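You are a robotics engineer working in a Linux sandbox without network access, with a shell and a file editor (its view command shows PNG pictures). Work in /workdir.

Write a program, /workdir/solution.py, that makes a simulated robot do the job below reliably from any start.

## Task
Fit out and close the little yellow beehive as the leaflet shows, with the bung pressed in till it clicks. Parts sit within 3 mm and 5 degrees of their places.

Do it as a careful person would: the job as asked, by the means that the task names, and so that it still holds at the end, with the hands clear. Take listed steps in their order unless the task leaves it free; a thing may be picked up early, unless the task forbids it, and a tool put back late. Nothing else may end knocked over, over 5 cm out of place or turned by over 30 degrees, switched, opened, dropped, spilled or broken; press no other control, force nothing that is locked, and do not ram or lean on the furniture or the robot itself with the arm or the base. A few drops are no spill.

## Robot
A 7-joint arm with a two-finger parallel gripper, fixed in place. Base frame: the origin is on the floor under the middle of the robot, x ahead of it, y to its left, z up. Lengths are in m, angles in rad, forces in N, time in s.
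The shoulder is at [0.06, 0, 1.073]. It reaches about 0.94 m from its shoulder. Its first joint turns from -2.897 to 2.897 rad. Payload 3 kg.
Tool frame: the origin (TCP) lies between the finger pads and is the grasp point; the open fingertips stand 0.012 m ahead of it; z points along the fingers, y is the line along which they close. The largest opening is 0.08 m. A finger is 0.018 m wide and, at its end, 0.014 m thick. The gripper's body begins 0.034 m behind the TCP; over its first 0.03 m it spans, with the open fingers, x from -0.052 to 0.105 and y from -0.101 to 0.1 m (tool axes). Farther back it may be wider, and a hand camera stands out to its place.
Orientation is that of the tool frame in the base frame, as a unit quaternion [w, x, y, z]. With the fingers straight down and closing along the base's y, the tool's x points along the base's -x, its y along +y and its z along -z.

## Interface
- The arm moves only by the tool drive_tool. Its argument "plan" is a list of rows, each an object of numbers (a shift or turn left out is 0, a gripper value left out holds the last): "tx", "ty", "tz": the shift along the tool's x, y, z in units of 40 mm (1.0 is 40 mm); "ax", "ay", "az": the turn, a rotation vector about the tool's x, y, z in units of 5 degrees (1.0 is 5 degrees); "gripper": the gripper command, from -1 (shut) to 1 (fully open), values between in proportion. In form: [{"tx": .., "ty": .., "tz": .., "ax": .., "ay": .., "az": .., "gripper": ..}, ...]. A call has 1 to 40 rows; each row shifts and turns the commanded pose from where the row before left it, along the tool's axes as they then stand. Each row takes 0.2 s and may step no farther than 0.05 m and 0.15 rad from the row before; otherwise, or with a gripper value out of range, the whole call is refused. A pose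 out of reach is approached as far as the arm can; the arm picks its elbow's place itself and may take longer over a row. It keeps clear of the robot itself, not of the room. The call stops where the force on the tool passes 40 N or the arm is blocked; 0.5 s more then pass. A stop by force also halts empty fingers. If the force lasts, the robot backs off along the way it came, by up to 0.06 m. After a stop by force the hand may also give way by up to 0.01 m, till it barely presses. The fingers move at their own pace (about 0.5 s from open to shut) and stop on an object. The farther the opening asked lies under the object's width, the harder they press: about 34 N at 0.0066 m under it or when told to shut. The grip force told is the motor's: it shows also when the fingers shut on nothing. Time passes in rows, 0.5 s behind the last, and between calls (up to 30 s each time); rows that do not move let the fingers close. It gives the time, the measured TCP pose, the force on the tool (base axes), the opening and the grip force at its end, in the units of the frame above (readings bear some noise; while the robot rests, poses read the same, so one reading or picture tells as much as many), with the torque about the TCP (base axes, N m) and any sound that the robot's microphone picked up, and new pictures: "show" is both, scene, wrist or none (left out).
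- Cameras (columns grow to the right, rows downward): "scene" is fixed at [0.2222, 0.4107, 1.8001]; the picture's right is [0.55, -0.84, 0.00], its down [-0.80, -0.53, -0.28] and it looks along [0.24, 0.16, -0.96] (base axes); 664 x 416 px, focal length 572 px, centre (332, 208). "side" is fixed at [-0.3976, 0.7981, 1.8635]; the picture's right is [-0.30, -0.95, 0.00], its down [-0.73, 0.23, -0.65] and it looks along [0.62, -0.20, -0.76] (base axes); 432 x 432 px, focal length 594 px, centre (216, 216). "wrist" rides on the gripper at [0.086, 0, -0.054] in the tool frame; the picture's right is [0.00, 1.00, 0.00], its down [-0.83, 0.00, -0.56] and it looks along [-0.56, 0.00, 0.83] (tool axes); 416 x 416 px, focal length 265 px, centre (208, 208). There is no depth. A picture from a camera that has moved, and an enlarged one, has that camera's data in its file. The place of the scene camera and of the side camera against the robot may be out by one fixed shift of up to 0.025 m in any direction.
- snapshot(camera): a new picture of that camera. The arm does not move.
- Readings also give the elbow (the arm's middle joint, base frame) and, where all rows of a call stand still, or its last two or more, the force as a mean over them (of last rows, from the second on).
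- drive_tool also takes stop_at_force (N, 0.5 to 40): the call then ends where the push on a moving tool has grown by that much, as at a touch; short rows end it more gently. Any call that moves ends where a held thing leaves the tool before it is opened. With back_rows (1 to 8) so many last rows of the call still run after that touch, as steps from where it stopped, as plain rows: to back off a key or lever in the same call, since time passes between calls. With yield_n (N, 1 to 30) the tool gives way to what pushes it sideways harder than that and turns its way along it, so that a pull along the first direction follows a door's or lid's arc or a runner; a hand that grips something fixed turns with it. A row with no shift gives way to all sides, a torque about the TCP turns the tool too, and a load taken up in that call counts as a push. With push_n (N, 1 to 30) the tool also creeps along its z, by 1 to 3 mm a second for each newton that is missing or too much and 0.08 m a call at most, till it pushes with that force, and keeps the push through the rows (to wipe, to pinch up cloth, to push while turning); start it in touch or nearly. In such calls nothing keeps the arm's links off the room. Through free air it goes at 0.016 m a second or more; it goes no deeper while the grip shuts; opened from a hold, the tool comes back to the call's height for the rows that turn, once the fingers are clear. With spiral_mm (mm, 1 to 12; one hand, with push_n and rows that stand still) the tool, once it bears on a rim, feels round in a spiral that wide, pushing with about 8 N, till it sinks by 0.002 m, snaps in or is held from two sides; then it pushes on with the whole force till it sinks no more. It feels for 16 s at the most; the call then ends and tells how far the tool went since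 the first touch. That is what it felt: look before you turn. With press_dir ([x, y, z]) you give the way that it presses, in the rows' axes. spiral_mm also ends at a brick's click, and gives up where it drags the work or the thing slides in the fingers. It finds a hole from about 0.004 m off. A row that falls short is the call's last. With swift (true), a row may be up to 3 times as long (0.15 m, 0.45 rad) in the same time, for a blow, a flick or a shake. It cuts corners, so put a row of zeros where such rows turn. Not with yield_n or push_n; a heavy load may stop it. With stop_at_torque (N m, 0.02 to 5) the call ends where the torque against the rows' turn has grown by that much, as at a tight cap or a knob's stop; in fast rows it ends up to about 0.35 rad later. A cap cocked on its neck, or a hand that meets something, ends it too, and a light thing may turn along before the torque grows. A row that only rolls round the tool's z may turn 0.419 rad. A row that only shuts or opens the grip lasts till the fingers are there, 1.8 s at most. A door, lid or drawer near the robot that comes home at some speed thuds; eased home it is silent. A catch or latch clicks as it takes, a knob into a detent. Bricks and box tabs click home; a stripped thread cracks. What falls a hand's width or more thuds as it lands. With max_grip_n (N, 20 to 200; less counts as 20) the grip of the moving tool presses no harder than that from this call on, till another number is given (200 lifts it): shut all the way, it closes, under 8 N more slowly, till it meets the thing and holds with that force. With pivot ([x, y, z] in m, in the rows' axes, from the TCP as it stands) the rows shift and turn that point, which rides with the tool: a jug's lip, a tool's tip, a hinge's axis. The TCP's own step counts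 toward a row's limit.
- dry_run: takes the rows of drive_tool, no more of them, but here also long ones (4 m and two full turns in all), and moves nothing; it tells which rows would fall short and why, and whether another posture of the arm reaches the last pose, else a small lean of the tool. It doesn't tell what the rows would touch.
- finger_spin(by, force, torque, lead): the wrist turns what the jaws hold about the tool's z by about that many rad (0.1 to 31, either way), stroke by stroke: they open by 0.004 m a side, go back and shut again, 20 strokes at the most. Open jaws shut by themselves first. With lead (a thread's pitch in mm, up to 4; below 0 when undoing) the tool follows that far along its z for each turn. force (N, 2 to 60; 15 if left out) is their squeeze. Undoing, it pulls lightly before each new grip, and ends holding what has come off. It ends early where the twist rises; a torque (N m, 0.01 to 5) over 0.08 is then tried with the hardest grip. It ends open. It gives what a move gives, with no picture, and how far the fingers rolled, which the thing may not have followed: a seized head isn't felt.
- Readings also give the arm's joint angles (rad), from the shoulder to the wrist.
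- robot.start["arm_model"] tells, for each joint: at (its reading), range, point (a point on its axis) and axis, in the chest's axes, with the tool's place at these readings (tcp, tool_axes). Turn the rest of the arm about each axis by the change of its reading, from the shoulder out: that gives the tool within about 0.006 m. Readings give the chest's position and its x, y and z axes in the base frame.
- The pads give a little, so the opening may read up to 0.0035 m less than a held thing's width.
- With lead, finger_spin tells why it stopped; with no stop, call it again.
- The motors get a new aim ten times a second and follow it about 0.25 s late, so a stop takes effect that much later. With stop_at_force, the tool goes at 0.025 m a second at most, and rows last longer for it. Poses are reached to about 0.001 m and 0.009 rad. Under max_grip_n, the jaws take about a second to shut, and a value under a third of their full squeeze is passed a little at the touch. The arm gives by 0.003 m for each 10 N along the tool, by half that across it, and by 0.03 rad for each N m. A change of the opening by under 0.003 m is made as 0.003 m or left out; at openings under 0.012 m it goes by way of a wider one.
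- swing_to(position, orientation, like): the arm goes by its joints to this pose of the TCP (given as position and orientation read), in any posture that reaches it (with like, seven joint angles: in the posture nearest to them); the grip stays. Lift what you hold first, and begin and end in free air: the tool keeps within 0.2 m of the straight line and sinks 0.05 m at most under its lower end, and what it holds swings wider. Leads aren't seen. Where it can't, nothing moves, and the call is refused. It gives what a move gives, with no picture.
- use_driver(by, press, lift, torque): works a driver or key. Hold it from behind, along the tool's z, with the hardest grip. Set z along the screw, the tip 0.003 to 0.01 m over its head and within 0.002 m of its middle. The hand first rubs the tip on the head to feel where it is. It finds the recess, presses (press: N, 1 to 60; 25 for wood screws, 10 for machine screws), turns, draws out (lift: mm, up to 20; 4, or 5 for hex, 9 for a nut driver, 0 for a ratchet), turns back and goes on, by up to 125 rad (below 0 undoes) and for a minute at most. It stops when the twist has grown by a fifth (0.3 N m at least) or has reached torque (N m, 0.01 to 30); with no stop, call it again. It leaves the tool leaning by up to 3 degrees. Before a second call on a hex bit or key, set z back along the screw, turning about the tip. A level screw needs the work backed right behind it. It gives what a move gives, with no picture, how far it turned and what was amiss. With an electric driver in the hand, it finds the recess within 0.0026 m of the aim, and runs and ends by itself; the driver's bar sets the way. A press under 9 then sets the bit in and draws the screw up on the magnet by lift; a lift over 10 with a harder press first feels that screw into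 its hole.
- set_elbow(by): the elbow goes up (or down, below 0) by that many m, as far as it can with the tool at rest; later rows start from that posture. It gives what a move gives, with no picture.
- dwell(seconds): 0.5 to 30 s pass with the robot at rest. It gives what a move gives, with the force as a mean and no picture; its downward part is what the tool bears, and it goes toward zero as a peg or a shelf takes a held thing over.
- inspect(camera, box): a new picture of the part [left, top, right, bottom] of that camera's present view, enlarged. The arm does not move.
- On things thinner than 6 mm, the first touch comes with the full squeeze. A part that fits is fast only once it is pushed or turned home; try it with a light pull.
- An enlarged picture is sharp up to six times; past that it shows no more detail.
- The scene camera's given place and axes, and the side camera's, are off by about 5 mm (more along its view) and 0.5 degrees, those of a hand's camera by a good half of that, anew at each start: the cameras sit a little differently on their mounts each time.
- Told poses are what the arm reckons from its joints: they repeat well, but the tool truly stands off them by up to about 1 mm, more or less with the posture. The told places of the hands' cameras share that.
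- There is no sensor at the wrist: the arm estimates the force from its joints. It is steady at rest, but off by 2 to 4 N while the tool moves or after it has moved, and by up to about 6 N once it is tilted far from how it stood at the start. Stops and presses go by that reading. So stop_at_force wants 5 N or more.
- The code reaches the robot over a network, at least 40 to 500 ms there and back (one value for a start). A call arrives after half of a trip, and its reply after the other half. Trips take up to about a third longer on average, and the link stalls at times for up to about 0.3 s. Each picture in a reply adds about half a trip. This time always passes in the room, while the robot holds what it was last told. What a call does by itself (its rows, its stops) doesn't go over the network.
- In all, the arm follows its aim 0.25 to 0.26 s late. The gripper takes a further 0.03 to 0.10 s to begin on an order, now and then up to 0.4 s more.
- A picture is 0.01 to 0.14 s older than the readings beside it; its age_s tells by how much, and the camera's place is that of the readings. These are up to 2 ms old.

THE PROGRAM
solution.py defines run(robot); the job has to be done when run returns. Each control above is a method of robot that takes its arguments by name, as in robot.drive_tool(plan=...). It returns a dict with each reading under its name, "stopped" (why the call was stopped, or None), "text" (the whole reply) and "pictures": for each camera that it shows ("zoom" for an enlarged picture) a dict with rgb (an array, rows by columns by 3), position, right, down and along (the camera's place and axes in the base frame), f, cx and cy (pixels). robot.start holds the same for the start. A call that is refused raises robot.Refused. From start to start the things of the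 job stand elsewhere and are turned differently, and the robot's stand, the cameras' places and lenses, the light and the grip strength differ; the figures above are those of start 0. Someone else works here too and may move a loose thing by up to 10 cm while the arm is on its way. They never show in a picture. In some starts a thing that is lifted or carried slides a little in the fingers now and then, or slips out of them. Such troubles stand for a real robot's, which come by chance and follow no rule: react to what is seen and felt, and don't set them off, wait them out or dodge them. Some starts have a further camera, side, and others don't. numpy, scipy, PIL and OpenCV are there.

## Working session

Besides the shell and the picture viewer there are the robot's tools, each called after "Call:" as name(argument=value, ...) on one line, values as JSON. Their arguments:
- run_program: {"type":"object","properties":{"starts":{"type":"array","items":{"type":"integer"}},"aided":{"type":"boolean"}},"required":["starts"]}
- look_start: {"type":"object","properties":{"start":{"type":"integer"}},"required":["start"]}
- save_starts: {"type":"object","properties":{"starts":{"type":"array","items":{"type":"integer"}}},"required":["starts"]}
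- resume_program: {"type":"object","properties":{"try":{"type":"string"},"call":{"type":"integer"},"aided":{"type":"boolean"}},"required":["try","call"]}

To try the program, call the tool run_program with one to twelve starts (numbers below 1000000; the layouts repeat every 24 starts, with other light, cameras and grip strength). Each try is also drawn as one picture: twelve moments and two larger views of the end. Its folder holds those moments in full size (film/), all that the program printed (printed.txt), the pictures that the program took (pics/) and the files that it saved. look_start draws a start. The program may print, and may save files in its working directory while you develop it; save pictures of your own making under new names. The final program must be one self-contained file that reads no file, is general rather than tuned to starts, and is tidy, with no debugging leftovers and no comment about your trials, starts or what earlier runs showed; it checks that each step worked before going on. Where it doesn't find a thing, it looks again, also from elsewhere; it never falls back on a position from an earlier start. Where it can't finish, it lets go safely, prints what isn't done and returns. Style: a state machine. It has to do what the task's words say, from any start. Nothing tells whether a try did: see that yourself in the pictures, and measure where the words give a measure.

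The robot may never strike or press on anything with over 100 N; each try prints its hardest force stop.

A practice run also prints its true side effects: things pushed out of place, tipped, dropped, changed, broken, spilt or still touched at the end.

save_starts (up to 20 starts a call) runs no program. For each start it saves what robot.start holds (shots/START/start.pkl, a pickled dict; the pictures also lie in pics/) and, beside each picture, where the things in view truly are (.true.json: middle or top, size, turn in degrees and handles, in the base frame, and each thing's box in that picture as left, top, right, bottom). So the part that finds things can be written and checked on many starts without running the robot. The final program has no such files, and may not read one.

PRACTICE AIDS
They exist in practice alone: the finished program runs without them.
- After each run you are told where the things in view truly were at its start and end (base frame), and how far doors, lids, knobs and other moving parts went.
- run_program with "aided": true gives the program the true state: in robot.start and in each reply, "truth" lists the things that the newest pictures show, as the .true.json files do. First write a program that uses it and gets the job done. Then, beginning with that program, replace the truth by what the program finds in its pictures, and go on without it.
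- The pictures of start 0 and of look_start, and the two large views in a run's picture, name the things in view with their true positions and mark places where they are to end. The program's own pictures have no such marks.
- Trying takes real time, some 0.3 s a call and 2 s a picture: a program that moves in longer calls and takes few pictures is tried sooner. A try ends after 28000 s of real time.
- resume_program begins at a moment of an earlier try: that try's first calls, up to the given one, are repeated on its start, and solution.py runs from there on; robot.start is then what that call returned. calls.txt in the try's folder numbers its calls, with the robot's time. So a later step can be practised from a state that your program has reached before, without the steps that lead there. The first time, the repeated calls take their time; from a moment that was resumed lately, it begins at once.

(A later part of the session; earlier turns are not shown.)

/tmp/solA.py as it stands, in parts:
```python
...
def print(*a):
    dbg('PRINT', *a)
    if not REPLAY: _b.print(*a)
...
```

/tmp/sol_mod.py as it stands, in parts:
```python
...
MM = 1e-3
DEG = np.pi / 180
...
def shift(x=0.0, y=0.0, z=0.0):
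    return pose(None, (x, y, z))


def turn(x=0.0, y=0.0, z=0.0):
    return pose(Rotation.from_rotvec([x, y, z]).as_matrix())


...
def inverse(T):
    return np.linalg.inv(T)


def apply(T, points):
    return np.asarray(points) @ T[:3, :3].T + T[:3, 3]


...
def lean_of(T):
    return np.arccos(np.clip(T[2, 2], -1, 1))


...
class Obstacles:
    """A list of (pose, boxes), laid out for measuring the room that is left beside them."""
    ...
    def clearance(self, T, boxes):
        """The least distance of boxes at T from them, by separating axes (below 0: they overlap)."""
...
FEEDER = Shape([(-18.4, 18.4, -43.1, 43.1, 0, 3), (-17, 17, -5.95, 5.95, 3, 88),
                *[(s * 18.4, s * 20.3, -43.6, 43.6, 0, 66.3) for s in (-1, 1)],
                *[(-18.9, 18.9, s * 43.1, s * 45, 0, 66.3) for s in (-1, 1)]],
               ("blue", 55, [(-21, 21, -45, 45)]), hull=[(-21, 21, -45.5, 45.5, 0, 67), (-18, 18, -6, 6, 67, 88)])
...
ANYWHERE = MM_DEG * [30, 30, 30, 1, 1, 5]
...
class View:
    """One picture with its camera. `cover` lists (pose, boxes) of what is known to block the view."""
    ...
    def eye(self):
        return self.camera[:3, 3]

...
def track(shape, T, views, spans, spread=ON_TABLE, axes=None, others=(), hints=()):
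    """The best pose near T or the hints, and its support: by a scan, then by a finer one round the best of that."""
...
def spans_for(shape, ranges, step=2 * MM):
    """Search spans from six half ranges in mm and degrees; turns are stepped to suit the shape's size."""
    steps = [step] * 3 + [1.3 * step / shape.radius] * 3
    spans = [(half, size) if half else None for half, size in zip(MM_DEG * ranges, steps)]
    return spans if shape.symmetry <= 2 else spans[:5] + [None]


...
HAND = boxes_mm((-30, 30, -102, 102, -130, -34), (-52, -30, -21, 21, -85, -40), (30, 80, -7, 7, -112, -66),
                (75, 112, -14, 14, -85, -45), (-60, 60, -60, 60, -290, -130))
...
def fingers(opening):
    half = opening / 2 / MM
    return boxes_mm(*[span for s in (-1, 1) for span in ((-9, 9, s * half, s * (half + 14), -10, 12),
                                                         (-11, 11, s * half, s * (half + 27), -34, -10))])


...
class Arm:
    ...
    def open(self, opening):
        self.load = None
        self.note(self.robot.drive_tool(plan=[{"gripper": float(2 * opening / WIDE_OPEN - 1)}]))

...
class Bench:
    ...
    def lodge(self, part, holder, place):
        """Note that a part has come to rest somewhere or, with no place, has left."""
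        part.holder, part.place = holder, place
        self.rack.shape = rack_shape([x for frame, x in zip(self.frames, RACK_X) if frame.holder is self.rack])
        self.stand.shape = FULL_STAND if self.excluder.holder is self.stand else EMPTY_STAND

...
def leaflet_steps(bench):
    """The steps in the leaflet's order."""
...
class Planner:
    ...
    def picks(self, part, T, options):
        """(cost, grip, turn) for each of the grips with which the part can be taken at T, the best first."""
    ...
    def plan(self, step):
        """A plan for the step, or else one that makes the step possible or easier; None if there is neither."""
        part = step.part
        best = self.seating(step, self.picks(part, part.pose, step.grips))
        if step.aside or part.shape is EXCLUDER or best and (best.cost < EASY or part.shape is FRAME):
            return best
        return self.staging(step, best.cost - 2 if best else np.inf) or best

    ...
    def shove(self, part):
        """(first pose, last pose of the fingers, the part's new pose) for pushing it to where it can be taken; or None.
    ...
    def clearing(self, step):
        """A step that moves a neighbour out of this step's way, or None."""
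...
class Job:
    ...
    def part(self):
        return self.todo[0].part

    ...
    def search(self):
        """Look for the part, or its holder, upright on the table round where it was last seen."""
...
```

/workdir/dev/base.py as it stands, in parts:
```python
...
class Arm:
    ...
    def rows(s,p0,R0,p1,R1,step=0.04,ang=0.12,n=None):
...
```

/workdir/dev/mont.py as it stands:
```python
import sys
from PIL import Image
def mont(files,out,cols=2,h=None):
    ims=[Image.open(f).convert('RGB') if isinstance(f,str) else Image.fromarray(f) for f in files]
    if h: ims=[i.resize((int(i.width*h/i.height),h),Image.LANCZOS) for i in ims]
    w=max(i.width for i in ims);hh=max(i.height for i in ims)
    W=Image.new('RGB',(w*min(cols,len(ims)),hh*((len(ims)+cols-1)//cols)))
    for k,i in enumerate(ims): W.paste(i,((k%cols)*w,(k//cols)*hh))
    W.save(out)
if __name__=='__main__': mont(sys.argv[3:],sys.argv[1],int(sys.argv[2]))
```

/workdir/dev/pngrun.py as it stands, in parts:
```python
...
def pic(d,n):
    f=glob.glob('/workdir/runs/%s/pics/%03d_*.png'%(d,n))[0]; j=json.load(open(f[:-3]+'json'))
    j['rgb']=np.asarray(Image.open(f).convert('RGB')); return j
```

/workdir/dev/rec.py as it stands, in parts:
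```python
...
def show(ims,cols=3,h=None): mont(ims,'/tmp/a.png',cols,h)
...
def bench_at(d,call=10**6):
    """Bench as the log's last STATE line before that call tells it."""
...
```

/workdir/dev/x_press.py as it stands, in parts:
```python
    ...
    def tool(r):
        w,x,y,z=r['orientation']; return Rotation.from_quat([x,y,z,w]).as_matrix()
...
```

Call:
run_program(starts=[187,188,189,190,191,192,193,194,195,196,197,198])

```text
start 187: the program ran to its end; ended at 1044 s after 554 calls; force stops 0; side effects: none; picture: runs/068_start187/film.png
truly, at the start (base frame, m): comb frame middle [0.56, 0.283, 0.797], turned -44.0 degrees; comb frame middle [0.594, 0.25, 0.797], turned -44.0 degrees; comb frame middle [0.628, 0.218, 0.797], turned -44.0 degrees; comb frame middle [0.662, 0.185, 0.797], turned -44.0 degrees; queen excluder middle [0.46, 0.149, 0.789], turned -43.0 degrees; bee feeder middle [0.533, 0.097, 0.784], turned -23.0 degrees; entrance block middle [0.785, 0.324, 0.751], turned -8.0 degrees; crown board middle [0.279, 0.583, 0.75], turned -45.0 degrees; hive roof middle [0.116, 0.504, 0.768], turned -51.0 degrees; feed hole bung middle [0.641, 0.03, 0.749], turned -46.0 degrees; excluder holder middle [0.461, 0.147, 0.751], turned -43.0 degrees
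truly, at the end (base frame, m): comb frame middle [0.364, 0.407, 0.797], turned -45.0 degrees; comb frame middle [0.388, 0.384, 0.797], turned -45.0 degrees; comb frame middle [0.413, 0.359, 0.797], turned -45.0 degrees; comb frame middle [0.437, 0.335, 0.797], turned -45.0 degrees; queen excluder middle [0.454, 0.318, 0.794], turned -45.0 degrees; bee feeder middle [0.472, 0.299, 0.794], turned -45.0 degrees; entrance block middle [0.349, 0.32, 0.761], turned 135.0 degrees; crown board middle [0.42, 0.35, 0.85], turned -45.0 degrees; hive roof middle [0.421, 0.35, 0.858], turned -45.0 degrees; feed hole bung middle [0.42, 0.35, 0.849], turned -46.0 degrees; mating hive body middle [0.408, 0.338, 0.79], turned -45.0 degrees; excluder holder middle [0.461, 0.147, 0.751], turned -43.0 degrees; beehive leaflet middle [0.57, 0.518, 0.873], turned -48.0 degrees; frame holder middle [0.611, 0.234, 0.79], turned -44.0 degrees

start 188: the program ran to its end; ended at 1045 s after 486 calls; force stops 1, the hardest at 40 N; side effects: none; picture: runs/068_start188/film.png
truly, at the start (base frame, m): comb frame middle [0.581, 0.407, 0.797], turned -41.0 degrees; comb frame middle [0.616, 0.376, 0.797], turned -41.0 degrees; comb frame middle [0.652, 0.345, 0.797], turned -41.0 degrees; comb frame middle [0.687, 0.314, 0.797], turned -41.0 degrees; queen excluder middle [0.467, 0.281, 0.789], turned -36.0 degrees; bee feeder middle [0.597, 0.217, 0.784], turned -43.0 degrees; entrance block middle [0.704, 0.235, 0.751], turned -171.0 degrees; crown board middle [0.264, 0.725, 0.75], turned -47.0 degrees; hive roof middle [0.164, 0.591, 0.768], turned -46.0 degrees; feed hole bung middle [0.382, 0.323, 0.749], turned -28.0 degrees; excluder holder middle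 [0.469, 0.279, 0.751], turned -36.0 degrees
truly, at the end (base frame, m): comb frame middle [0.364, 0.549, 0.797], turned -45.0 degrees; comb frame middle [0.388, 0.525, 0.797], turned -45.0 degrees; comb frame middle [0.412, 0.501, 0.797], turned -45.0 degrees; comb frame middle [0.436, 0.476, 0.797], turned -45.0 degrees; queen excluder middle [0.453, 0.46, 0.794], turned -45.0 degrees; bee feeder middle [0.472, 0.44, 0.794], turned -45.0 degrees; entrance block middle [0.348, 0.461, 0.761], turned 135.0 degrees; crown board middle [0.42, 0.491, 0.85], turned -45.0 degrees; hive roof middle [0.42, 0.493, 0.858], turned -46.0 degrees; feed hole bung middle [0.42, 0.491, 0.849], turned -29.0 degrees; mating hive body middle [0.408, 0.479, 0.79], turned -45.0 degrees; excluder holder middle [0.47, 0.279, 0.751], turned -36.0 degrees; beehive leaflet middle [0.568, 0.684, 0.873], turned -44.0 degrees; frame holder middle [0.634, 0.36, 0.79], turned -41.0 degrees

start 189: the program ran to its end; ended at 1059 s after 536 calls; force stops 0; side effects: none; picture: runs/068_start189/film.png
truly, at the start (base frame, m): comb frame middle [0.606, 0.454, 0.797], turned -41.0 degrees; comb frame middle [0.641, 0.424, 0.797], turned -41.0 degrees; comb frame middle [0.677, 0.393, 0.797], turned -41.0 degrees; comb frame middle [0.713, 0.363, 0.797], turned -41.0 degrees; queen excluder middle [0.503, 0.322, 0.789], turned -52.0 degrees; bee feeder middle [0.571, 0.258, 0.784], turned 158.0 degrees; entrance block middle [0.593, 0.162, 0.751], turned -131.0 degrees; crown board middle [0.315, 0.76, 0.75], turned -45.0 degrees; hive roof middle [0.191, 0.657, 0.768], turned -41.0 degrees; feed hole bung middle [0.686, 0.194, 0.749], turned -34.0 degrees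; excluder holder middle [0.505, 0.321, 0.751], turned -52.0 degrees; mating hive body middle [0.443, 0.514, 0.79], turned -45.0 degrees; frame holder middle [0.659, 0.409, 0.79], turned -41.0 degrees
truly, at the end (base frame, m): comb frame middle [0.399, 0.585, 0.797], turned -45.0 degrees; comb frame middle [0.423, 0.561, 0.797], turned -45.0 degrees; comb frame middle [0.447, 0.537, 0.797], turned -45.0 degrees; comb frame middle [0.47, 0.512, 0.797], turned -45.0 degrees; queen excluder middle [0.488, 0.496, 0.794], turned -45.0 degrees; bee feeder middle [0.507, 0.476, 0.794], turned 135.0 degrees; entrance block middle [0.382, 0.497, 0.761], turned -45.0 degrees; crown board middle [0.456, 0.528, 0.85], turned -45.0 degrees; hive roof middle [0.455, 0.528, 0.858], turned -46.0 degrees; feed hole bung middle [0.456, 0.528, 0.849], turned -34.0 degrees; mating hive body middle [0.442, 0.515, 0.79], turned -45.0 degrees; excluder holder middle [0.505, 0.321, 0.751], turned -52.0 degrees; beehive leaflet middle [0.625, 0.695, 0.873], turned -45.0 degrees; frame holder middle [0.659, 0.408, 0.79], turned -41.0 degrees

start 190: the program ran to its end; ended at 1149 s after 557 calls; force stops 0; side effects: none; picture: runs/068_start190/film.png
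truly, at the start (base frame, m): comb frame middle [0.558, 0.453, 0.797], turned -45.0 degrees; comb frame middle [0.592, 0.42, 0.797], turned -45.0 degrees; comb frame middle [0.625, 0.386, 0.797], turned -45.0 degrees; comb frame middle [0.658, 0.353, 0.797], turned -45.0 degrees; queen excluder middle [0.425, 0.335, 0.789], turned -51.0 degrees; bee feeder middle [0.475, 0.265, 0.784], turned -68.0 degrees; entrance block middle [0.568, 0.236, 0.751], turned 105.0 degrees; crown board middle [0.215, 0.782, 0.75], turned -49.0 degrees; hive roof middle [0.114, 0.663, 0.768], turned -44.0 degrees; feed hole bung middle [0.766, 0.432, 0.749], turned 35.0 degrees; mating hive body middle [0.373, 0.514, 0.79], turned -45.0 degrees; excluder holder middle [0.427, 0.333, 0.751], turned -51.0 degrees; frame holder middle [0.608, 0.403, 0.79], turned -45.0 degrees; beehive leaflet middle [0.554, 0.695, 0.873], turned -45.0 degrees
truly, at the end (base frame, m): comb frame middle [0.329, 0.584, 0.797], turned -45.0 degrees; comb frame middle [0.353, 0.56, 0.797], turned -45.0 degrees; comb frame middle [0.377, 0.535, 0.797], turned -45.0 degrees; comb frame middle [0.402, 0.512, 0.797], turned -45.0 degrees; queen excluder middle [0.418, 0.494, 0.794], turned -45.0 degrees; bee feeder middle [0.437, 0.475, 0.794], turned -45.0 degrees; entrance block middle [0.313, 0.496, 0.761], turned 135.0 degrees; crown board middle [0.385, 0.527, 0.85], turned -45.0 degrees; hive roof middle [0.385, 0.527, 0.858], turned -45.0 degrees; feed hole bung middle [0.385, 0.527, 0.849], turned 38.0 degrees; mating hive body middle [0.373, 0.514, 0.79], turned -45.0 degrees; excluder holder middle [0.426, 0.334, 0.751], turned -51.0 degrees; beehive leaflet middle [0.554, 0.695, 0.873], turned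 -45.0 degrees; frame holder middle [0.608, 0.403, 0.79], turned -45.0 degrees

start 191: the program ran to its end; ended at 1088 s after 522 calls; force stops 0; side effects: none; picture: runs/068_start191/film.png
truly, at the start (base frame, m): comb frame middle [0.597, 0.391, 0.797], turned -50.0 degrees; comb frame middle [0.628, 0.355, 0.797], turned -50.0 degrees; comb frame middle [0.658, 0.319, 0.797], turned -50.0 degrees; comb frame middle [0.688, 0.284, 0.797], turned -50.0 degrees; queen excluder middle [0.463, 0.274, 0.789], turned -34.0 degrees; bee feeder middle [0.551, 0.21, 0.784], turned -18.0 degrees; entrance block middle [0.588, 0.127, 0.751], turned 175.0 degrees; crown board middle [0.279, 0.725, 0.75], turned -45.0 degrees; hive roof middle [0.112, 0.651, 0.768], turned 143.0 degrees; feed hole bung middle [0.653, 0.158, 0.749], turned -46.0 degrees; excluder holder middle [0.465, 0.273, 0.751], turned -34.0 degrees; frame holder middle [0.643, 0.337, 0.79], turned -50.0 degrees; mating hive body middle [0.408, 0.479, 0.79], turned -45.0 degrees
truly, at the end (base frame, m): comb frame middle [0.364, 0.549, 0.797], turned -45.0 degrees; comb frame middle [0.388, 0.525, 0.797], turned -45.0 degrees; comb frame middle [0.413, 0.5, 0.797], turned -45.0 degrees; comb frame middle [0.436, 0.475, 0.797], turned -45.0 degrees; queen excluder middle [0.454, 0.459, 0.794], turned -45.0 degrees; bee feeder middle [0.472, 0.44, 0.794], turned -45.0 degrees; entrance block middle [0.348, 0.462, 0.761], turned 135.0 degrees; crown board middle [0.421, 0.491, 0.85], turned -45.0 degrees; hive roof middle [0.421, 0.492, 0.858], turned 136.0 degrees; feed hole bung middle [0.421, 0.491, 0.849], turned -46.0 degrees; mating hive body middle [0.408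, 0.479, 0.79], turned -45.0 degrees; excluder holder middle [0.464, 0.273, 0.751], turned -34.0 degrees; beehive leaflet middle [0.59, 0.66, 0.873], turned -45.0 degrees; frame holder middle [0.643, 0.337, 0.79], turned -50.0 degrees

start 192: the program ran to its end; ended at 1161 s after 639 calls; force stops 0; side effects: none; picture: runs/068_start192/film.png
truly, at the start (base frame, m): comb frame middle [0.63, 0.496, 0.797], turned -40.0 degrees; comb frame middle [0.666, 0.465, 0.797], turned -40.0 degrees; comb frame middle [0.702, 0.435, 0.797], turned -40.0 degrees; comb frame middle [0.738, 0.404, 0.797], turned -40.0 degrees; queen excluder middle [0.501, 0.398, 0.789], turned -42.0 degrees; bee feeder middle [0.539, 0.309, 0.784], turned -51.0 degrees; entrance block middle [0.663, 0.28, 0.751], turned 172.0 degrees; crown board middle [0.305, 0.816, 0.75], turned -43.0 degrees; hive roof middle [0.169, 0.736, 0.768], turned -44.0 degrees; feed hole bung middle [0.586, 0.236, 0.749], turned -123.0 degrees
truly, at the end (base frame, m): comb frame middle [0.398, 0.656, 0.797], turned -45.0 degrees; comb frame middle [0.422, 0.632, 0.797], turned -45.0 degrees; comb frame middle [0.447, 0.608, 0.797], turned -45.0 degrees; comb frame middle [0.471, 0.583, 0.797], turned -45.0 degrees; queen excluder middle [0.487, 0.567, 0.794], turned -45.0 degrees; bee feeder middle [0.506, 0.548, 0.794], turned -44.0 degrees; entrance block middle [0.383, 0.569, 0.761], turned 135.0 degrees; crown board middle [0.455, 0.599, 0.85], turned -45.0 degrees; hive roof middle [0.455, 0.599, 0.858], turned -44.0 degrees; feed hole bung middle [0.455, 0.599, 0.849], turned -125.0 degrees; mating hive body middle [0.442, 0.586, 0.79], turned -45.0 degrees; excluder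 holder middle [0.503, 0.396, 0.751], turned -42.0 degrees; beehive leaflet middle [0.625, 0.766, 0.873], turned -45.0 degrees; frame holder middle [0.684, 0.45, 0.79], turned -40.0 degrees

start 193: the program ran to its end; ended at 921 s after 480 calls; force stops 0; side effects: none; picture: runs/068_start193/film.png
truly, at the start (base frame, m): comb frame middle [0.344, 0.506, 0.797], turned 136.0 degrees; comb frame middle [0.31, 0.539, 0.797], turned 136.0 degrees; comb frame middle [0.276, 0.571, 0.797], turned 136.0 degrees; comb frame middle [0.242, 0.604, 0.797], turned 136.0 degrees; queen excluder middle [0.464, 0.627, 0.789], turned 132.0 degrees; bee feeder middle [0.389, 0.668, 0.784], turned 127.0 degrees; entrance block middle [0.107, 0.577, 0.751], turned 10.0 degrees; crown board middle [0.64, 0.194, 0.75], turned 135.0 degrees; hive roof middle [0.792, 0.261, 0.768], turned 131.0 degrees; feed hole bung middle [0.271, 0.721, 0.749], turned 46.0 degrees; beehive leaflet middle [0.33, 0.259, 0.873], turned 135.0 degrees; frame holder middle [0.293, 0.555, 0.79], turned 136.0 degrees; mating hive body middle [0.511, 0.441, 0.79], turned 135.0 degrees; excluder holder middle [0.462, 0.629, 0.751], turned 132.0 degrees
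truly, at the end (base frame, m): comb frame middle [0.555, 0.37, 0.797], turned 135.0 degrees; comb frame middle [0.532, 0.395, 0.797], turned 135.0 degrees; comb frame middle [0.507, 0.419, 0.797], turned 135.0 degrees; comb frame middle [0.483, 0.443, 0.797], turned 135.0 degrees; queen excluder middle [0.466, 0.459, 0.794], turned 135.0 degrees; bee feeder middle [0.448, 0.479, 0.794], turned 135.0 degrees; entrance block middle [0.572, 0.458, 0.761], turned -45.0 degrees; crown board middle [0.499, 0.427, 0.85], turned 135.0 degrees; hive roof middle [0.499, 0.427, 0.858], turned 135.0 degrees; feed hole bung middle [0.499, 0.427, 0.849], turned 46.0 degrees; mating hive body middle [0.511, 0.44, 0.79], turned 135.0 degrees; excluder holder middle [0.463, 0.628, 0.751], turned 132.0 degrees; beehive leaflet middle [0.33, 0.259, 0.873], turned 135.0 degrees; frame holder middle [0.293, 0.555, 0.79], turned 136.0 degrees

start 194: the program ran to its end; ended at 249 s after 121 calls; force stops 0; side effects: none; picture: runs/068_start194/film.png
truly, at the start (base frame, m): comb frame middle [0.656, 0.487, 0.797], turned -47.0 degrees; comb frame middle [0.688, 0.453, 0.797], turned -47.0 degrees; comb frame middle [0.72, 0.419, 0.797], turned -47.0 degrees; comb frame middle [0.752, 0.384, 0.797], turned -47.0 degrees; queen excluder middle [0.545, 0.382, 0.789], turned -50.0 degrees; bee feeder middle [0.596, 0.326, 0.784], turned -46.0 degrees; entrance block middle [0.597, 0.224, 0.751], turned 74.0 degrees; crown board middle [0.338, 0.772, 0.75], turned -49.0 degrees; hive roof middle [0.207, 0.678, 0.768], turned -47.0 degrees; feed hole bung middle [0.649, 0.289, 0.749], turned 29.0 degrees
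truly, at the end (base frame, m): comb frame middle [0.656, 0.487, 0.797], turned -47.0 degrees; comb frame middle [0.688, 0.453, 0.797], turned -47.0 degrees; comb frame middle [0.72, 0.419, 0.797], turned -47.0 degrees; comb frame middle [0.753, 0.384, 0.797], turned -47.0 degrees; queen excluder middle [0.523, 0.529, 0.794], turned -45.0 degrees; bee feeder middle [0.606, 0.316, 0.769], turned 114.0 degrees; entrance block middle [0.597, 0.224, 0.751], turned 74.0 degrees; crown board middle [0.338, 0.772, 0.75], turned -49.0 degrees; hive roof middle [0.207, 0.678, 0.768], turned -47.0 degrees; feed hole bung middle [0.648, 0.285, 0.749], turned 30.0 degrees; excluder holder middle [0.546, 0.38, 0.751], turned -50.0 degrees; frame holder middle [0.704, 0.436, 0.79], turned -47.0 degrees; mating hive body middle [0.479, 0.549, 0.79], turned -45.0 degrees
Not done: feeder, comb frame 1, comb frame 2, comb frame 3, comb frame 4, entrance block, crown board, bung, roof

start 195: the program ran to its end; ended at 847 s after 492 calls; force stops 0; side effects: none; picture: runs/068_start195/film.png
truly, at the start (base frame, m): comb frame middle [0.557, 0.442, 0.797], turned -49.0 degrees; comb frame middle [0.587, 0.407, 0.797], turned -49.0 degrees; comb frame middle [0.618, 0.371, 0.797], turned -49.0 degrees; comb frame middle [0.649, 0.336, 0.797], turned -49.0 degrees; queen excluder middle [0.427, 0.332, 0.789], turned -54.0 degrees; bee feeder middle [0.545, 0.228, 0.784], turned -51.0 degrees; entrance block middle [0.556, 0.157, 0.751], turned 52.0 degrees; crown board middle [0.282, 0.803, 0.75], turned -34.0 degrees; hive roof middle [0.144, 0.637, 0.768], turned -42.0 degrees; feed hole bung middle [0.791, 0.367, 0.749], turned 115.0 degrees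; mating hive body middle [0.373, 0.514, 0.79], turned -45.0 degrees; excluder holder middle [0.429, 0.331, 0.751], turned -54.0 degrees
truly, at the end (base frame, m): comb frame middle [0.328, 0.583, 0.797], turned -45.0 degrees; comb frame middle [0.353, 0.56, 0.797], turned -45.0 degrees; comb frame middle [0.377, 0.536, 0.797], turned -45.0 degrees; comb frame middle [0.401, 0.512, 0.797], turned -45.0 degrees; queen excluder middle [0.418, 0.494, 0.794], turned -45.0 degrees; bee feeder middle [0.437, 0.476, 0.794], turned -45.0 degrees; entrance block middle [0.313, 0.497, 0.761], turned 135.0 degrees; crown board middle [0.385, 0.528, 0.85], turned -45.0 degrees; hive roof middle [0.385, 0.527, 0.858], turned -45.0 degrees; feed hole bung middle [0.385, 0.528, 0.849], turned 114.0 degrees; mating hive body middle [0.373, 0.514, 0.79], turned -45.0 degrees; excluder holder middle [0.429, 0.331, 0.751], turned -54.0 degrees; beehive leaflet middle [0.616, 0.637, 0.873], turned -45.0 degrees; frame holder middle [0.603, 0.389, 0.79], turned -49.0 degrees

start 196: the program ran to its end; ended at 1035 s after 540 calls; force stops 0; side effects: none; picture: runs/068_start196/film.png
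truly, at the start (base frame, m): comb frame middle [0.284, 0.565, 0.797], turned 138.0 degrees; comb frame middle [0.249, 0.597, 0.797], turned 138.0 degrees; comb frame middle [0.214, 0.628, 0.797], turned 138.0 degrees; comb frame middle [0.179, 0.66, 0.797], turned 138.0 degrees; queen excluder middle [0.364, 0.73, 0.789], turned 161.0 degrees; bee feeder middle [0.275, 0.828, 0.784], turned -92.0 degrees; entrance block middle [0.499, 0.622, 0.751], turned 148.0 degrees; crown board middle [0.603, 0.25, 0.75], turned 139.0 degrees; hive roof middle [0.727, 0.356, 0.768], turned 130.0 degrees; feed hole bung middle [0.174, 0.771, 0.749], turned -93.0 degrees; beehive leaflet middle [0.259, 0.33, 0.873], turned 135.0 degrees; mating hive body middle [0.441, 0.511, 0.79], turned 135.0 degrees
truly, at the end (base frame, m): comb frame middle [0.484, 0.442, 0.797], turned 135.0 degrees; comb frame middle [0.461, 0.466, 0.797], turned 135.0 degrees; comb frame middle [0.436, 0.49, 0.797], turned 135.0 degrees; comb frame middle [0.413, 0.515, 0.797], turned 135.0 degrees; queen excluder middle [0.394, 0.531, 0.794], turned 135.0 degrees; bee feeder middle [0.377, 0.551, 0.794], turned -45.0 degrees; entrance block middle [0.5, 0.529, 0.761], turned -45.0 degrees; crown board middle [0.427, 0.498, 0.85], turned 136.0 degrees; hive roof middle [0.427, 0.499, 0.858], turned 136.0 degrees; feed hole bung middle [0.427, 0.498, 0.849], turned -93.0 degrees; mating hive body middle [0.44, 0.511, 0.79], turned 135.0 degrees; excluder holder middle [0.362, 0.73, 0.751], turned 162.0 degrees; frame holder middle [0.231, 0.613, 0.79], turned 138.0 degrees; beehive leaflet middle [0.259, 0.33, 0.873], turned 135.0 degrees

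start 197: the program ran to its end; ended at 1119 s after 622 calls; force stops 0; side effects: none; picture: runs/068_start197/film.png
truly, at the start (base frame, m): comb frame middle [0.808, -0.084, 0.797], turned -90.0 degrees; comb frame middle [0.808, -0.131, 0.797], turned -90.0 degrees; comb frame middle [0.809, -0.178, 0.797], turned -90.0 degrees; comb frame middle [0.809, -0.225, 0.797], turned -90.0 degrees; queen excluder middle [0.643, -0.061, 0.789], turned -90.0 degrees; bee feeder middle [0.61, -0.147, 0.784], turned -115.0 degrees; entrance block middle [0.894, -0.304, 0.751], turned -88.0 degrees; crown board middle [0.808, 0.359, 0.75], turned -94.0 degrees; hive roof middle [0.628, 0.361, 0.768], turned -90.0 degrees; feed hole bung middle [0.617, -0.242, 0.749], turned -44.0 degrees; excluder holder middle [0.643, -0.063, 0.751], turned -90.0 degrees; mating hive body middle [0.727, 0.1, 0.79], turned -90.0 degrees
truly, at the end (base frame, m): comb frame middle [0.746, 0.181, 0.797], turned -90.0 degrees; comb frame middle [0.745, 0.146, 0.797], turned -90.0 degrees; comb frame middle [0.745, 0.112, 0.797], turned -90.0 degrees; comb frame middle [0.745, 0.078, 0.797], turned -90.0 degrees; queen excluder middle [0.744, 0.055, 0.794], turned -90.0 degrees; bee feeder middle [0.744, 0.027, 0.794], turned -90.0 degrees; entrance block middle [0.672, 0.13, 0.761], turned -90.0 degrees; crown board middle [0.745, 0.099, 0.85], turned -90.0 degrees; hive roof middle [0.745, 0.099, 0.858], turned -90.0 degrees; feed hole bung middle [0.745, 0.099, 0.849], turned -44.0 degrees; mating hive body middle [0.727, 0.1, 0.79], turned -90.0 degrees; excluder holder middle [0.643, -0.063, 0.751], turned -89.0 degrees; beehive leaflet middle [0.988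, 0.142, 0.873], turned -90.0 degrees; frame holder middle [0.809, -0.155, 0.79], turned -89.0 degrees

start 198: the program ran to its end; ended at 1508 s after 662 calls; force stops 0; side effects: none; picture: runs/068_start198/film.png
truly, at the start (base frame, m): comb frame middle [0.511, 0.484, 0.797], turned -46.0 degrees; comb frame middle [0.544, 0.451, 0.797], turned -46.0 degrees; comb frame middle [0.577, 0.417, 0.797], turned -46.0 degrees; comb frame middle [0.61, 0.384, 0.797], turned -46.0 degrees; queen excluder middle [0.415, 0.35, 0.789], turned -69.0 degrees; bee feeder middle [0.531, 0.292, 0.784], turned -151.0 degrees; entrance block middle [0.705, 0.505, 0.751], turned 143.0 degrees; crown board middle [0.183, 0.81, 0.75], turned -42.0 degrees; hive roof middle [0.099, 0.662, 0.768], turned -48.0 degrees; feed hole bung middle [0.438, 0.248, 0.749], turned 71.0 degrees; mating hive body middle [0.337, 0.549, 0.79], turned -45.0 degrees; excluder holder middle [0.415, 0.348, 0.751], turned -69.0 degrees
truly, at the end (base frame, m): comb frame middle [0.293, 0.62, 0.797], turned -45.0 degrees; comb frame middle [0.317, 0.595, 0.797], turned -45.0 degrees; comb frame middle [0.342, 0.571, 0.797], turned -45.0 degrees; comb frame middle [0.366, 0.547, 0.797], turned -45.0 degrees; queen excluder middle [0.382, 0.529, 0.794], turned -45.0 degrees; bee feeder middle [0.402, 0.511, 0.794], turned 135.0 degrees; entrance block middle [0.278, 0.532, 0.761], turned 135.0 degrees; crown board middle [0.349, 0.563, 0.85], turned -45.0 degrees; hive roof middle [0.351, 0.563, 0.858], turned -45.0 degrees; feed hole bung middle [0.349, 0.563, 0.849], turned 71.0 degrees; mating hive body middle [0.337, 0.55, 0.79], turned -45.0 degrees; excluder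 holder middle [0.415, 0.349, 0.751], turned -69.0 degrees; beehive leaflet middle [0.519, 0.731, 0.873], turned -45.0 degrees; frame holder middle [0.561, 0.434, 0.79], turned -46.0 degrees
```

View /workdir/runs/068_start194/film.png

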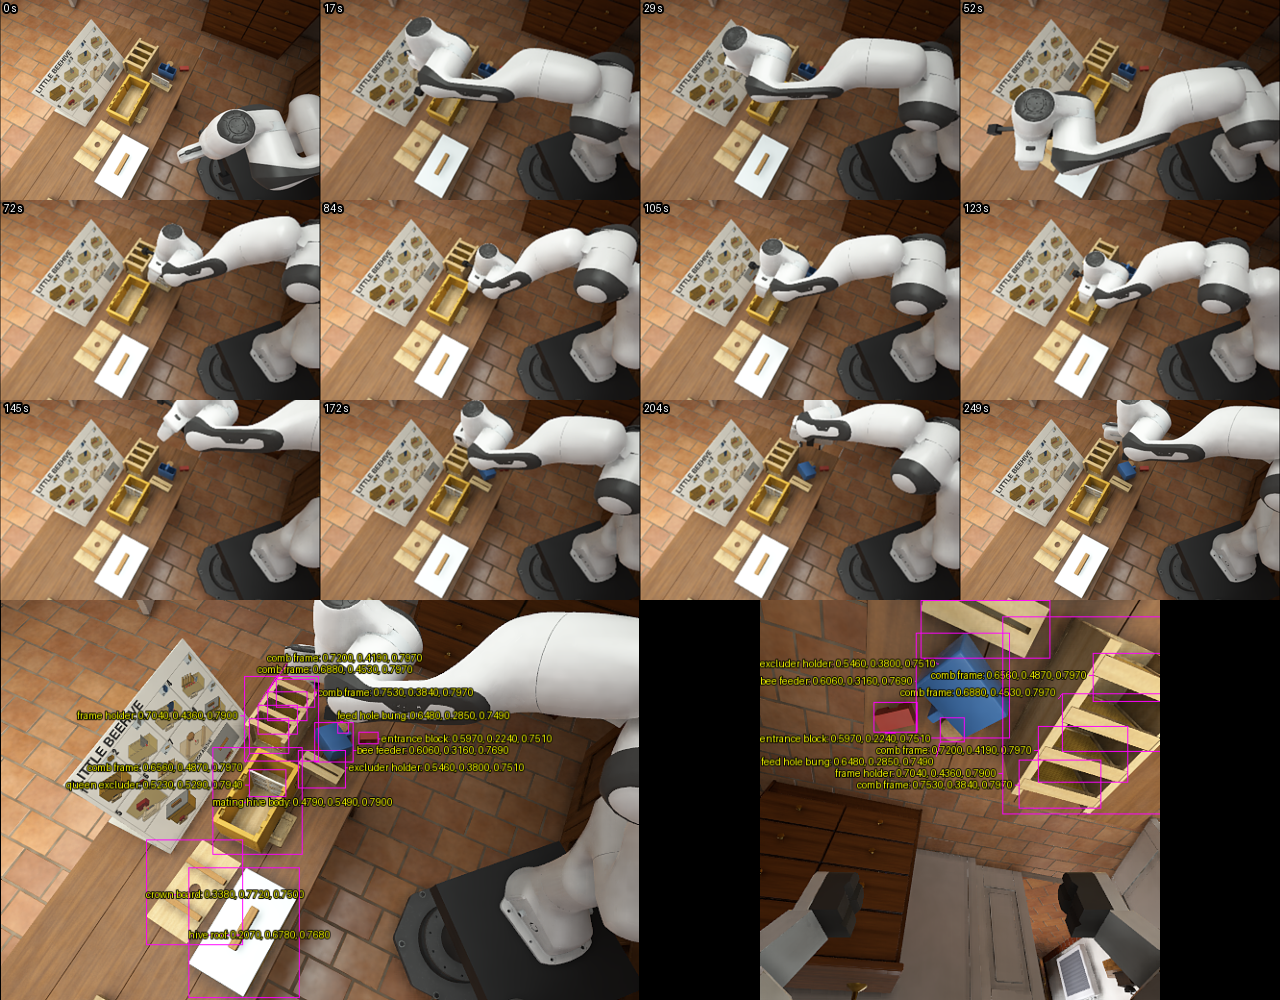

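```bash
cd /workdir && cp solution.py dev/final_v2.py && sed -n '62,125p' runs/068_start194/calls.txt | awk '{printf "%s:%s:%s ", $1,$2,substr($4,1,5)}'; echo; ls runs/068_start194/pics | grep png | tr '\n' ' '; cat dev/pngrun.py; cat > /tmp/m.py <<'EOF'
import numpy as np
D={187:"364 407 388 384 413 359 437 335 454 318 472 299 349 320 420 350 421 350 420 350 408 338 -45",
188:"364 549 388 525 412 501 436 476 453 460 472 440 348 461 420 491 420 493 420 491 408 479 -45",
189:"399 585 423 561 447 537 470 512 488 496 507 476 382 497 456 528 455 528 456 528 442 515 -45",
190:"329 584 353 560 377 535 402 512 418 494 437 475 313 496 385 527 385 527 385 527 373 514 -45",
191:"364 549 388 525 413 500 436 475 454 459 472 440 348 462 421 491 421 492 421 491 408 479 -45",
192:"398 656 422 632 447 608 471 583 487 567 506 548 383 569 455 599 455 599 455 599 442 586 -45",
193:"555 370 532 395 507 419 483 443 466 459 448 479 572 458 499 427 499 427 499 427 511 440 135",
195:"328 583 353 560 377 536 401 512 418 494 437 476 313 497 385 528 385 527 385 528 373 514 -45",
196:"484 442 461 466 436 490 413 515 394 531 377 551 500 529 427 498 427 499 427 498 440 511 135",
197:"746 181 745 146 745 112 745 78 744 55 744 27 672 130 745 99 745 99 745 99 727 100 -90",
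198:"293 620 317 595 342 571 366 547 382 529 402 511 278 532 349 563 351 563 349 563 337 550 -45"}
S=np.array([(-80,0),(-46,0),(-12,0),(22,0),(46,0),(73,0),(-30,-73),(0,0),(0,0),(0,0)])
for k,v in D.items():
    v=np.array(v.split(),float); a=np.radians(v[-1]); R=np.array([[np.cos(a),-np.sin(a)],[np.sin(a),np.cos(a)]]); P=v[:-1].reshape(-1,2)
    print(k,np.linalg.norm((P[:-1]-P[-1])@R-[0,18]-S,axis=1).round(1))
EOF
python /tmp/m.py
```

```text
62:106.1:drive 63:107.6:drive 64:108.4:drive 65:109.1:drive 66:109.2:snaps 67:109.2:inspe 68:110.5:drive 69:111.4:drive 70:112.2:drive 71:112.9:drive 72:113.7:drive 73:114.4:drive 74:123.0:drive 75:126.1:drive 76:127.0:drive 77:129.6:drive 78:132.8:drive 79:132.9:inspe 80:134.3:drive 81:136.7:drive 82:140.8:drive 83:140.9:snaps 84:145.1:drive 85:145.2:snaps 86:150.3:drive 87:150.4:snaps 88:151.7:drive 89:151.8:inspe 90:154.9:drive 91:155.0:inspe 92:155.9:drive 93:158.3:drive 94:159.0:drive 95:159.8:drive 96:160.5:drive 97:161.3:drive 98:162.0:drive 99:162.8:drive 100:163.5:drive 101:164.3:drive 102:165.4:drive 103:167.0:drive 104:168.2:drive 105:170.4:drive 106:172.1:drive 107:174.1:drive 108:181.3:drive 109:182.4:drive 110:182.5:snaps 111:187.7:drive 112:188.4:drive 113:188.5:snaps 114:204.4:drive 115:204.4:inspe 116:209.9:drive 117:209.9:inspe 118:215.4:drive 119:217.0:set_e 120:217.0:inspe 121:248.8:drive 
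000_scene.png 000_side.png 000_wrist.png 001_scene.png 005_wrist.png 008_zoom.png 011_zoom.png 014_zoom.png 017_zoom.png 020_wrist.png 023_wrist.png 026_wrist.png 030_wrist.png 033_wrist.png 036_wrist.png 039_zoom.png 041_zoom.png 061_wrist.png 062_zoom.png 075_wrist.png 076_zoom.png 081_wrist.png 082_zoom.png 097_zoom.png 102_wrist.png 105_wrist.png 107_wrist.png 109_zoom.png 112_zoom.png 134_wrist.png 137_wrist.png 140_zoom.png 142_zoom.png 146_zoom.png from rec import *
from PIL import Image
def pic(d,n):
    f=glob.glob('/workdir/runs/%s/pics/%03d_*.png'%(d,n))[0]; j=json.load(open(f[:-3]+'json'))
    j['rgb']=np.asarray(Image.open(f).convert('RGB')); return j
187 [0.3 0.8 0.8 0.7 0.8 0.4 1.2 1.  0.8 1. ]
188 [0.7 0.8 0.8 0.3 0.8 0.4 0.3 1.  1.5 1. ]
189 [1.1 1.1 1.1 0.3 1.1 0.7 0.3 1.3 0.4 1.3]
190 [0.7 0.8 0.3 1.1 0.3 0.4 0.3 0.8 0.8 0.8]
191 [0.7 0.8 0.8 1.2 0.8 0.4 0.7 0.8 0.4 0.8]
192 [0.7 0.8 1.1 0.7 0.8 1.  1.3 0.4 0.4 0.4]
193 [0.7 1.2 0.3 0.3 0.8 1.4 1.  0.8 0.8 0.8]
195 [1.2 0.8 0.8 0.9 0.3 1.  0.7 1.5 0.8 1.5]
196 [0.3 1.2 0.3 1.7 0.8 1.7 0.3 0.4 0.8 0.4]
197 [1.4 0.  0.  0.  1.4 1.  0.  1.  1.  1. ]
198 [0.7 0.3 0.8 0.7 1.2 0.7 1.2 0.8 1.3 0.8]
```

```bash
cd /workdir/dev && cat load.py | head -20; cat > /tmp/x.py <<'EOF'
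from pngrun import *
import time
np.set_printoptions(precision=2,suppress=True,linewidth=200)
txt=open('/workdir/runs/067_start170/log.txt').read()
k=int(re.search(r'\[(\d+)\] == CHOOSE feeder',txt)[1])
b=bench_at('067_start170',k)
views=[View(pic('068_start194',n)) for n in (140,142,146)]
best=(0,None)
for yaw in range(-100,-39,10):
  for lean in (75,82):
    T=shift(0.606,0.316,0.769)@turn(z=yaw*DEG)@turn(y=lean*DEG)@shift(z=-0.044)
    P,s=track(FEEDER,T,views[:1],spans_for(FEEDER,(4,4,4,0,0,0)),ANYWHERE)
    if s>best[0]: best=(s,P)
T=best[1]; print(best[0],apply(T,FEEDER.middle),lean_of(T)/DEG,T[:3,:3])
pickle.dump(T,open('/tmp/f194.pkl','wb'))
b.lodge(b.feeder,b.table,inverse(b.table.pose)@T)
st=leaflet_steps(b); p=Planner(b,st)
w=p.picks(b.feeder,T,p.handles[b.feeder]); print(len(w),[(round(c,1),np.round(g.tool[:3,3]/MM),round(g.width/MM)) for c,g,_ in w[:8]])
t=time.time(); pl=p.plan(st[1]); print('plan',pl and pl.cost,time.time()-t)
t=time.time(); print('shove',p.shove(b.feeder) is not None,time.time()-t)
show([pic('068_start194',n)['rgb'] for n in (140,142,146)],3)
EOF
PYTHONPATH=.:$PYTHONPATH timeout 550 python /tmp/x.py
```

```text
import glob,sys
_src='def dbg(*a):\n    if VERBOSE[0]: print(*[("%.3f"%x) if isinstance(x,float) else x for x in a])\nVERBOSE=[True]\n'+''.join(open(f).read() for f in sorted(glob.glob('/workdir/src/*.py')))
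open('/tmp/sol_mod.py','w').write(_src)
sys.path.insert(0,'/tmp')
from sol_mod import *
from mont import mont
import pickle,json,time
np.set_printoptions(precision=4,suppress=True,linewidth=200)
def draw(view,items,k=1):
    im=np.clip(view.image,0,255).astype(np.uint8).copy()
    if k!=1: im=cv2.resize(im,None,fx=k,fy=k,interpolation=cv2.INTER_CUBIC)
    for it in items:
        o=Outline(it[0],it[1],view,it[2] if len(it)>2 else ())
        if not len(o.points): continue
        m,w=o.measure(0.8*MM)
        for u,mm,ww,sc in zip(o.pixels,m,w,o.scale):
            ok=ww>0.1 and abs(mm)<max(.6*MM*sc,.9)
            y,x=int(u[1]*k),int(u[0]*k); im[y:y+(k>1)+1,x:x+(k>1)+1]=(0,255,0) if ok else (255,0,255)
    return im
0.3543938100337982 [0.61 0.32 0.78] 75.25521087204119 [[ 0.13  0.86  0.5 ]
 [-0.22  0.52 -0.83]
 [-0.97 -0.    0.25]]
20 [(np.float64(1.2), array([ 1.,  0., 82.]), 12), (np.float64(1.6), array([ 1.,  0., 83.]), 12), (np.float64(1.7), array([ 1.,  0., 89.]), 12), (np.float64(1.8), array([ 1.,  0., 90.]), 12), (np.float64(1.9), array([ 2.,  0., 90.]), 12), (np.float64(2.1), array([ 0.,  0., 82.]), 12), (np.float64(2.3), array([ 0.,  0., 89.]), 12), (np.float64(2.4), array([ 2.,  0., 90.]), 12)]
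plan 1.5550656616610001 0.03364920616149902
shove True 5.509089469909668
```

View /tmp/a.png

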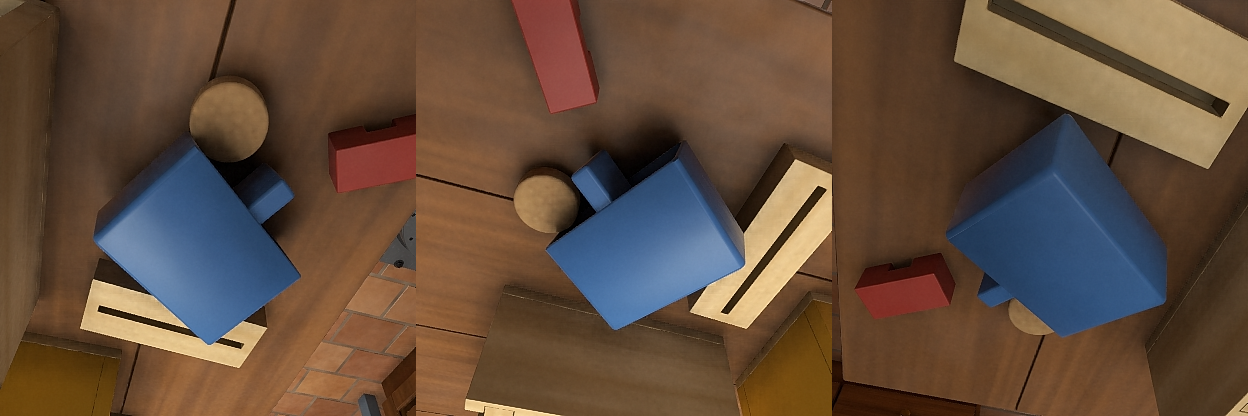

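```bash
cd /workdir/dev && sed -i 's/for lean in (75,82)/for lean in (98,106)/; s/^show.*//' /tmp/x.py && cat >> /tmp/x.py <<'EOF'
t=time.time(); c=p.clearing(st[1]); print('clear',c and c.part.name,time.time()-t)
for gone in ([b.bung],[b.block],[b.stand],[b.bung,b.block],[b.bung,b.block,b.stand]):
    keep=[t.place for t in gone]
    for t in gone: t.place=None
    w=p.picks(b.feeder,T,p.handles[b.feeder]); pl=p.plan(st[1])
    print([t.name for t in gone],len(w),[(round(float(c),1),np.round(g.tool[:3,3]/MM),round(g.width/MM),round(lean_of(T@s@g.tool)/DEG)) for c,g,s in w[:3]],pl and pl.cost)
    for t,P in zip(gone,keep): t.place=P
EOF
PYTHONPATH=.:$PYTHONPATH timeout 570 python /tmp/x.py
```

```text
0.5749883055686951 [0.61 0.31 0.77] 105.9683775831608 [[-0.05  0.99  0.16]
 [ 0.27  0.17 -0.95]
 [-0.96 -0.   -0.28]]
0 []
plan None 0.12725615501403809
shove False 8.758620023727417
clear None 0.5634250640869141
['bung'] 0 [] None
['entrance block'] 0 [] None
['excluder holder'] 0 [] None
['bung', 'entrance block'] 0 [] None
['bung', 'entrance block', 'excluder holder'] 0 [] None
```

```bash
cd /workdir/dev && cat t_mix.py | cut -c1-220; cat > /tmp/y.py <<'EOF'
from rec import *
np.set_printoptions(precision=1,suppress=True,linewidth=200)
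b=bench_at('067_start170',90); st=leaflet_steps(b); p=Planner(b,st)
for part in (b.excluder,b.feeder,b.frames[0],b.block,b.bung,b.board,b.roof):
    own=Obstacles([(np.eye(4),part.shape.hull)]); rows={}
    for g in p.handles[part]:
        c=own.clearance(g.entry,np.vstack([HAND,fingers(g.wide)]))
        key=(round(g.width/MM),g.cost>=1.5 and np.allclose(g.entry,g.tool) and abs(g.cost*2-round(g.cost*2))<1e-9)
        r=rows.setdefault(key,[0,0,0]); r[0]+=1; r[1]+=int(c>0); r[2]+=int(c>1.8*MM)
    print(part.name,{k:v for k,v in rows.items() if v[1]!=v[2]})
EOF
PYTHONPATH=.:$PYTHONPATH python /tmp/y.py
```

```text
# t_mix.py SEED COUNT : plan whole jobs for kits of one layout seen from the stand of another
from t_pose import *
import os
VERBOSE[0]=False
if not os.path.exists('lay.pkl'):
    L={}
    for d in sorted(glob.glob('/workdir/runs/04[012]_*')+glob.glob('/workdir/runs/05[13]_*')):
        n=int(re.search(r'start(\d+)',d)[1])%24; k=int(re.search(r'\[(\d+)\] STATE',open(d+'/log.txt').read())[1])
        b=bench_at(os.path.basename(d),k); L[n]=(b.table.pose,{t.name:t.place for t in b.things})
    pickle.dump(L,open('lay.pkl','wb'))
L=pickle.load(open('lay.pkl','rb'))
class R: start=pickle.load(open('/workdir/shots/0/start.pkl','rb'))
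def mk(i,j,seed):
    b=Bench(Arm(R)); b.table.pose=L[i][0]; rng=np.random.default_rng(seed)
    for t in b.things: t.place=L[j][1][t.name]
    for t in (b.block,b.feeder,b.bung):
        for _ in range(30):
            T=t.pose@shift(*rng.normal(size=2)*0.012)@turn(z=rng.uniform(0,6.3))
            if Obstacles(b.around(t)).clearance(T,t.shape.hull)>0.015: t.pose=T; break
    b.note_extent(); return b
def far(b): return max(np.linalg.norm((t.pose[:3,3]-b.arm.reach.shoulder)[:2]) for t in b.things if t is not b.leaflet)
def job(b):
    todo=leaflet_steps(b); P=Planner(b,todo); out=[]; n=0
    while todo:
        st=todo[0]; n+=1
        if st.again: todo.pop(0); continue
        if n>7: return out+['LOOP '+st.part.name]
        pl=P.plan(st); nm=st.part.name.split()[-1][:4]
        if pl:
            if pl.cost>4 or pl.step is not st: out.append('%s%s %.1f'%(nm,'' if pl.step is st else '>',pl.cost))
            b.lodge(st.part,pl.step.base,pl.step.seat)
            if pl.step is st: todo.pop(0); n=0 if not st.aside else n
            continue
        s=st.part.holder not in b.holders and P.shove(st.part)
        if s: out.append('shove '+nm); st.part.pose=s[2]; continue
        c=not st.aside and P.clearing(st)
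        if not c: return out+['STUCK '+st.part.name]
        out.append('clear '+c.part.name)
        if c.part in b.holders and strayed(c.part.shape,c.goal,c.part.pose)>0.038: todo.insert(1,P.set_down(c.part,c.part.pose))
        todo.insert(0,c)
    return out
if __name__=='__main__':
    rng=np.random.default_rng(int(sys.argv[1])); k=0
    while k<int(sys.argv[2]):
        i,j,s=rng.integers(24),rng.integers(24),rng.integers(1000); b=mk(i,j,s)
        if far(b)>0.86: continue
        k+=1; t=time.time(); print(i,j,s,'far %.2f'%far(b),job(b),round(time.time()-t),flush=True)
queen excluder {(4, False): [57, 50, 48], (4, True): [360, 120, 113]}
feeder {(12, True): [180, 72, 32], (41, True): [540, 190, 179]}
comb frame 1 {(16, False): [57, 56, 55], (16, True): [540, 208, 205], (8, True): [360, 112, 24], (12, True): [360, 134, 125]}
entrance block {(23, True): [360, 328, 320], (22, True): [180, 140, 132]}
bung {}
crown board {(14, False): [342, 342, 0]}
roof {(20, False): [57, 51, 0]}
```

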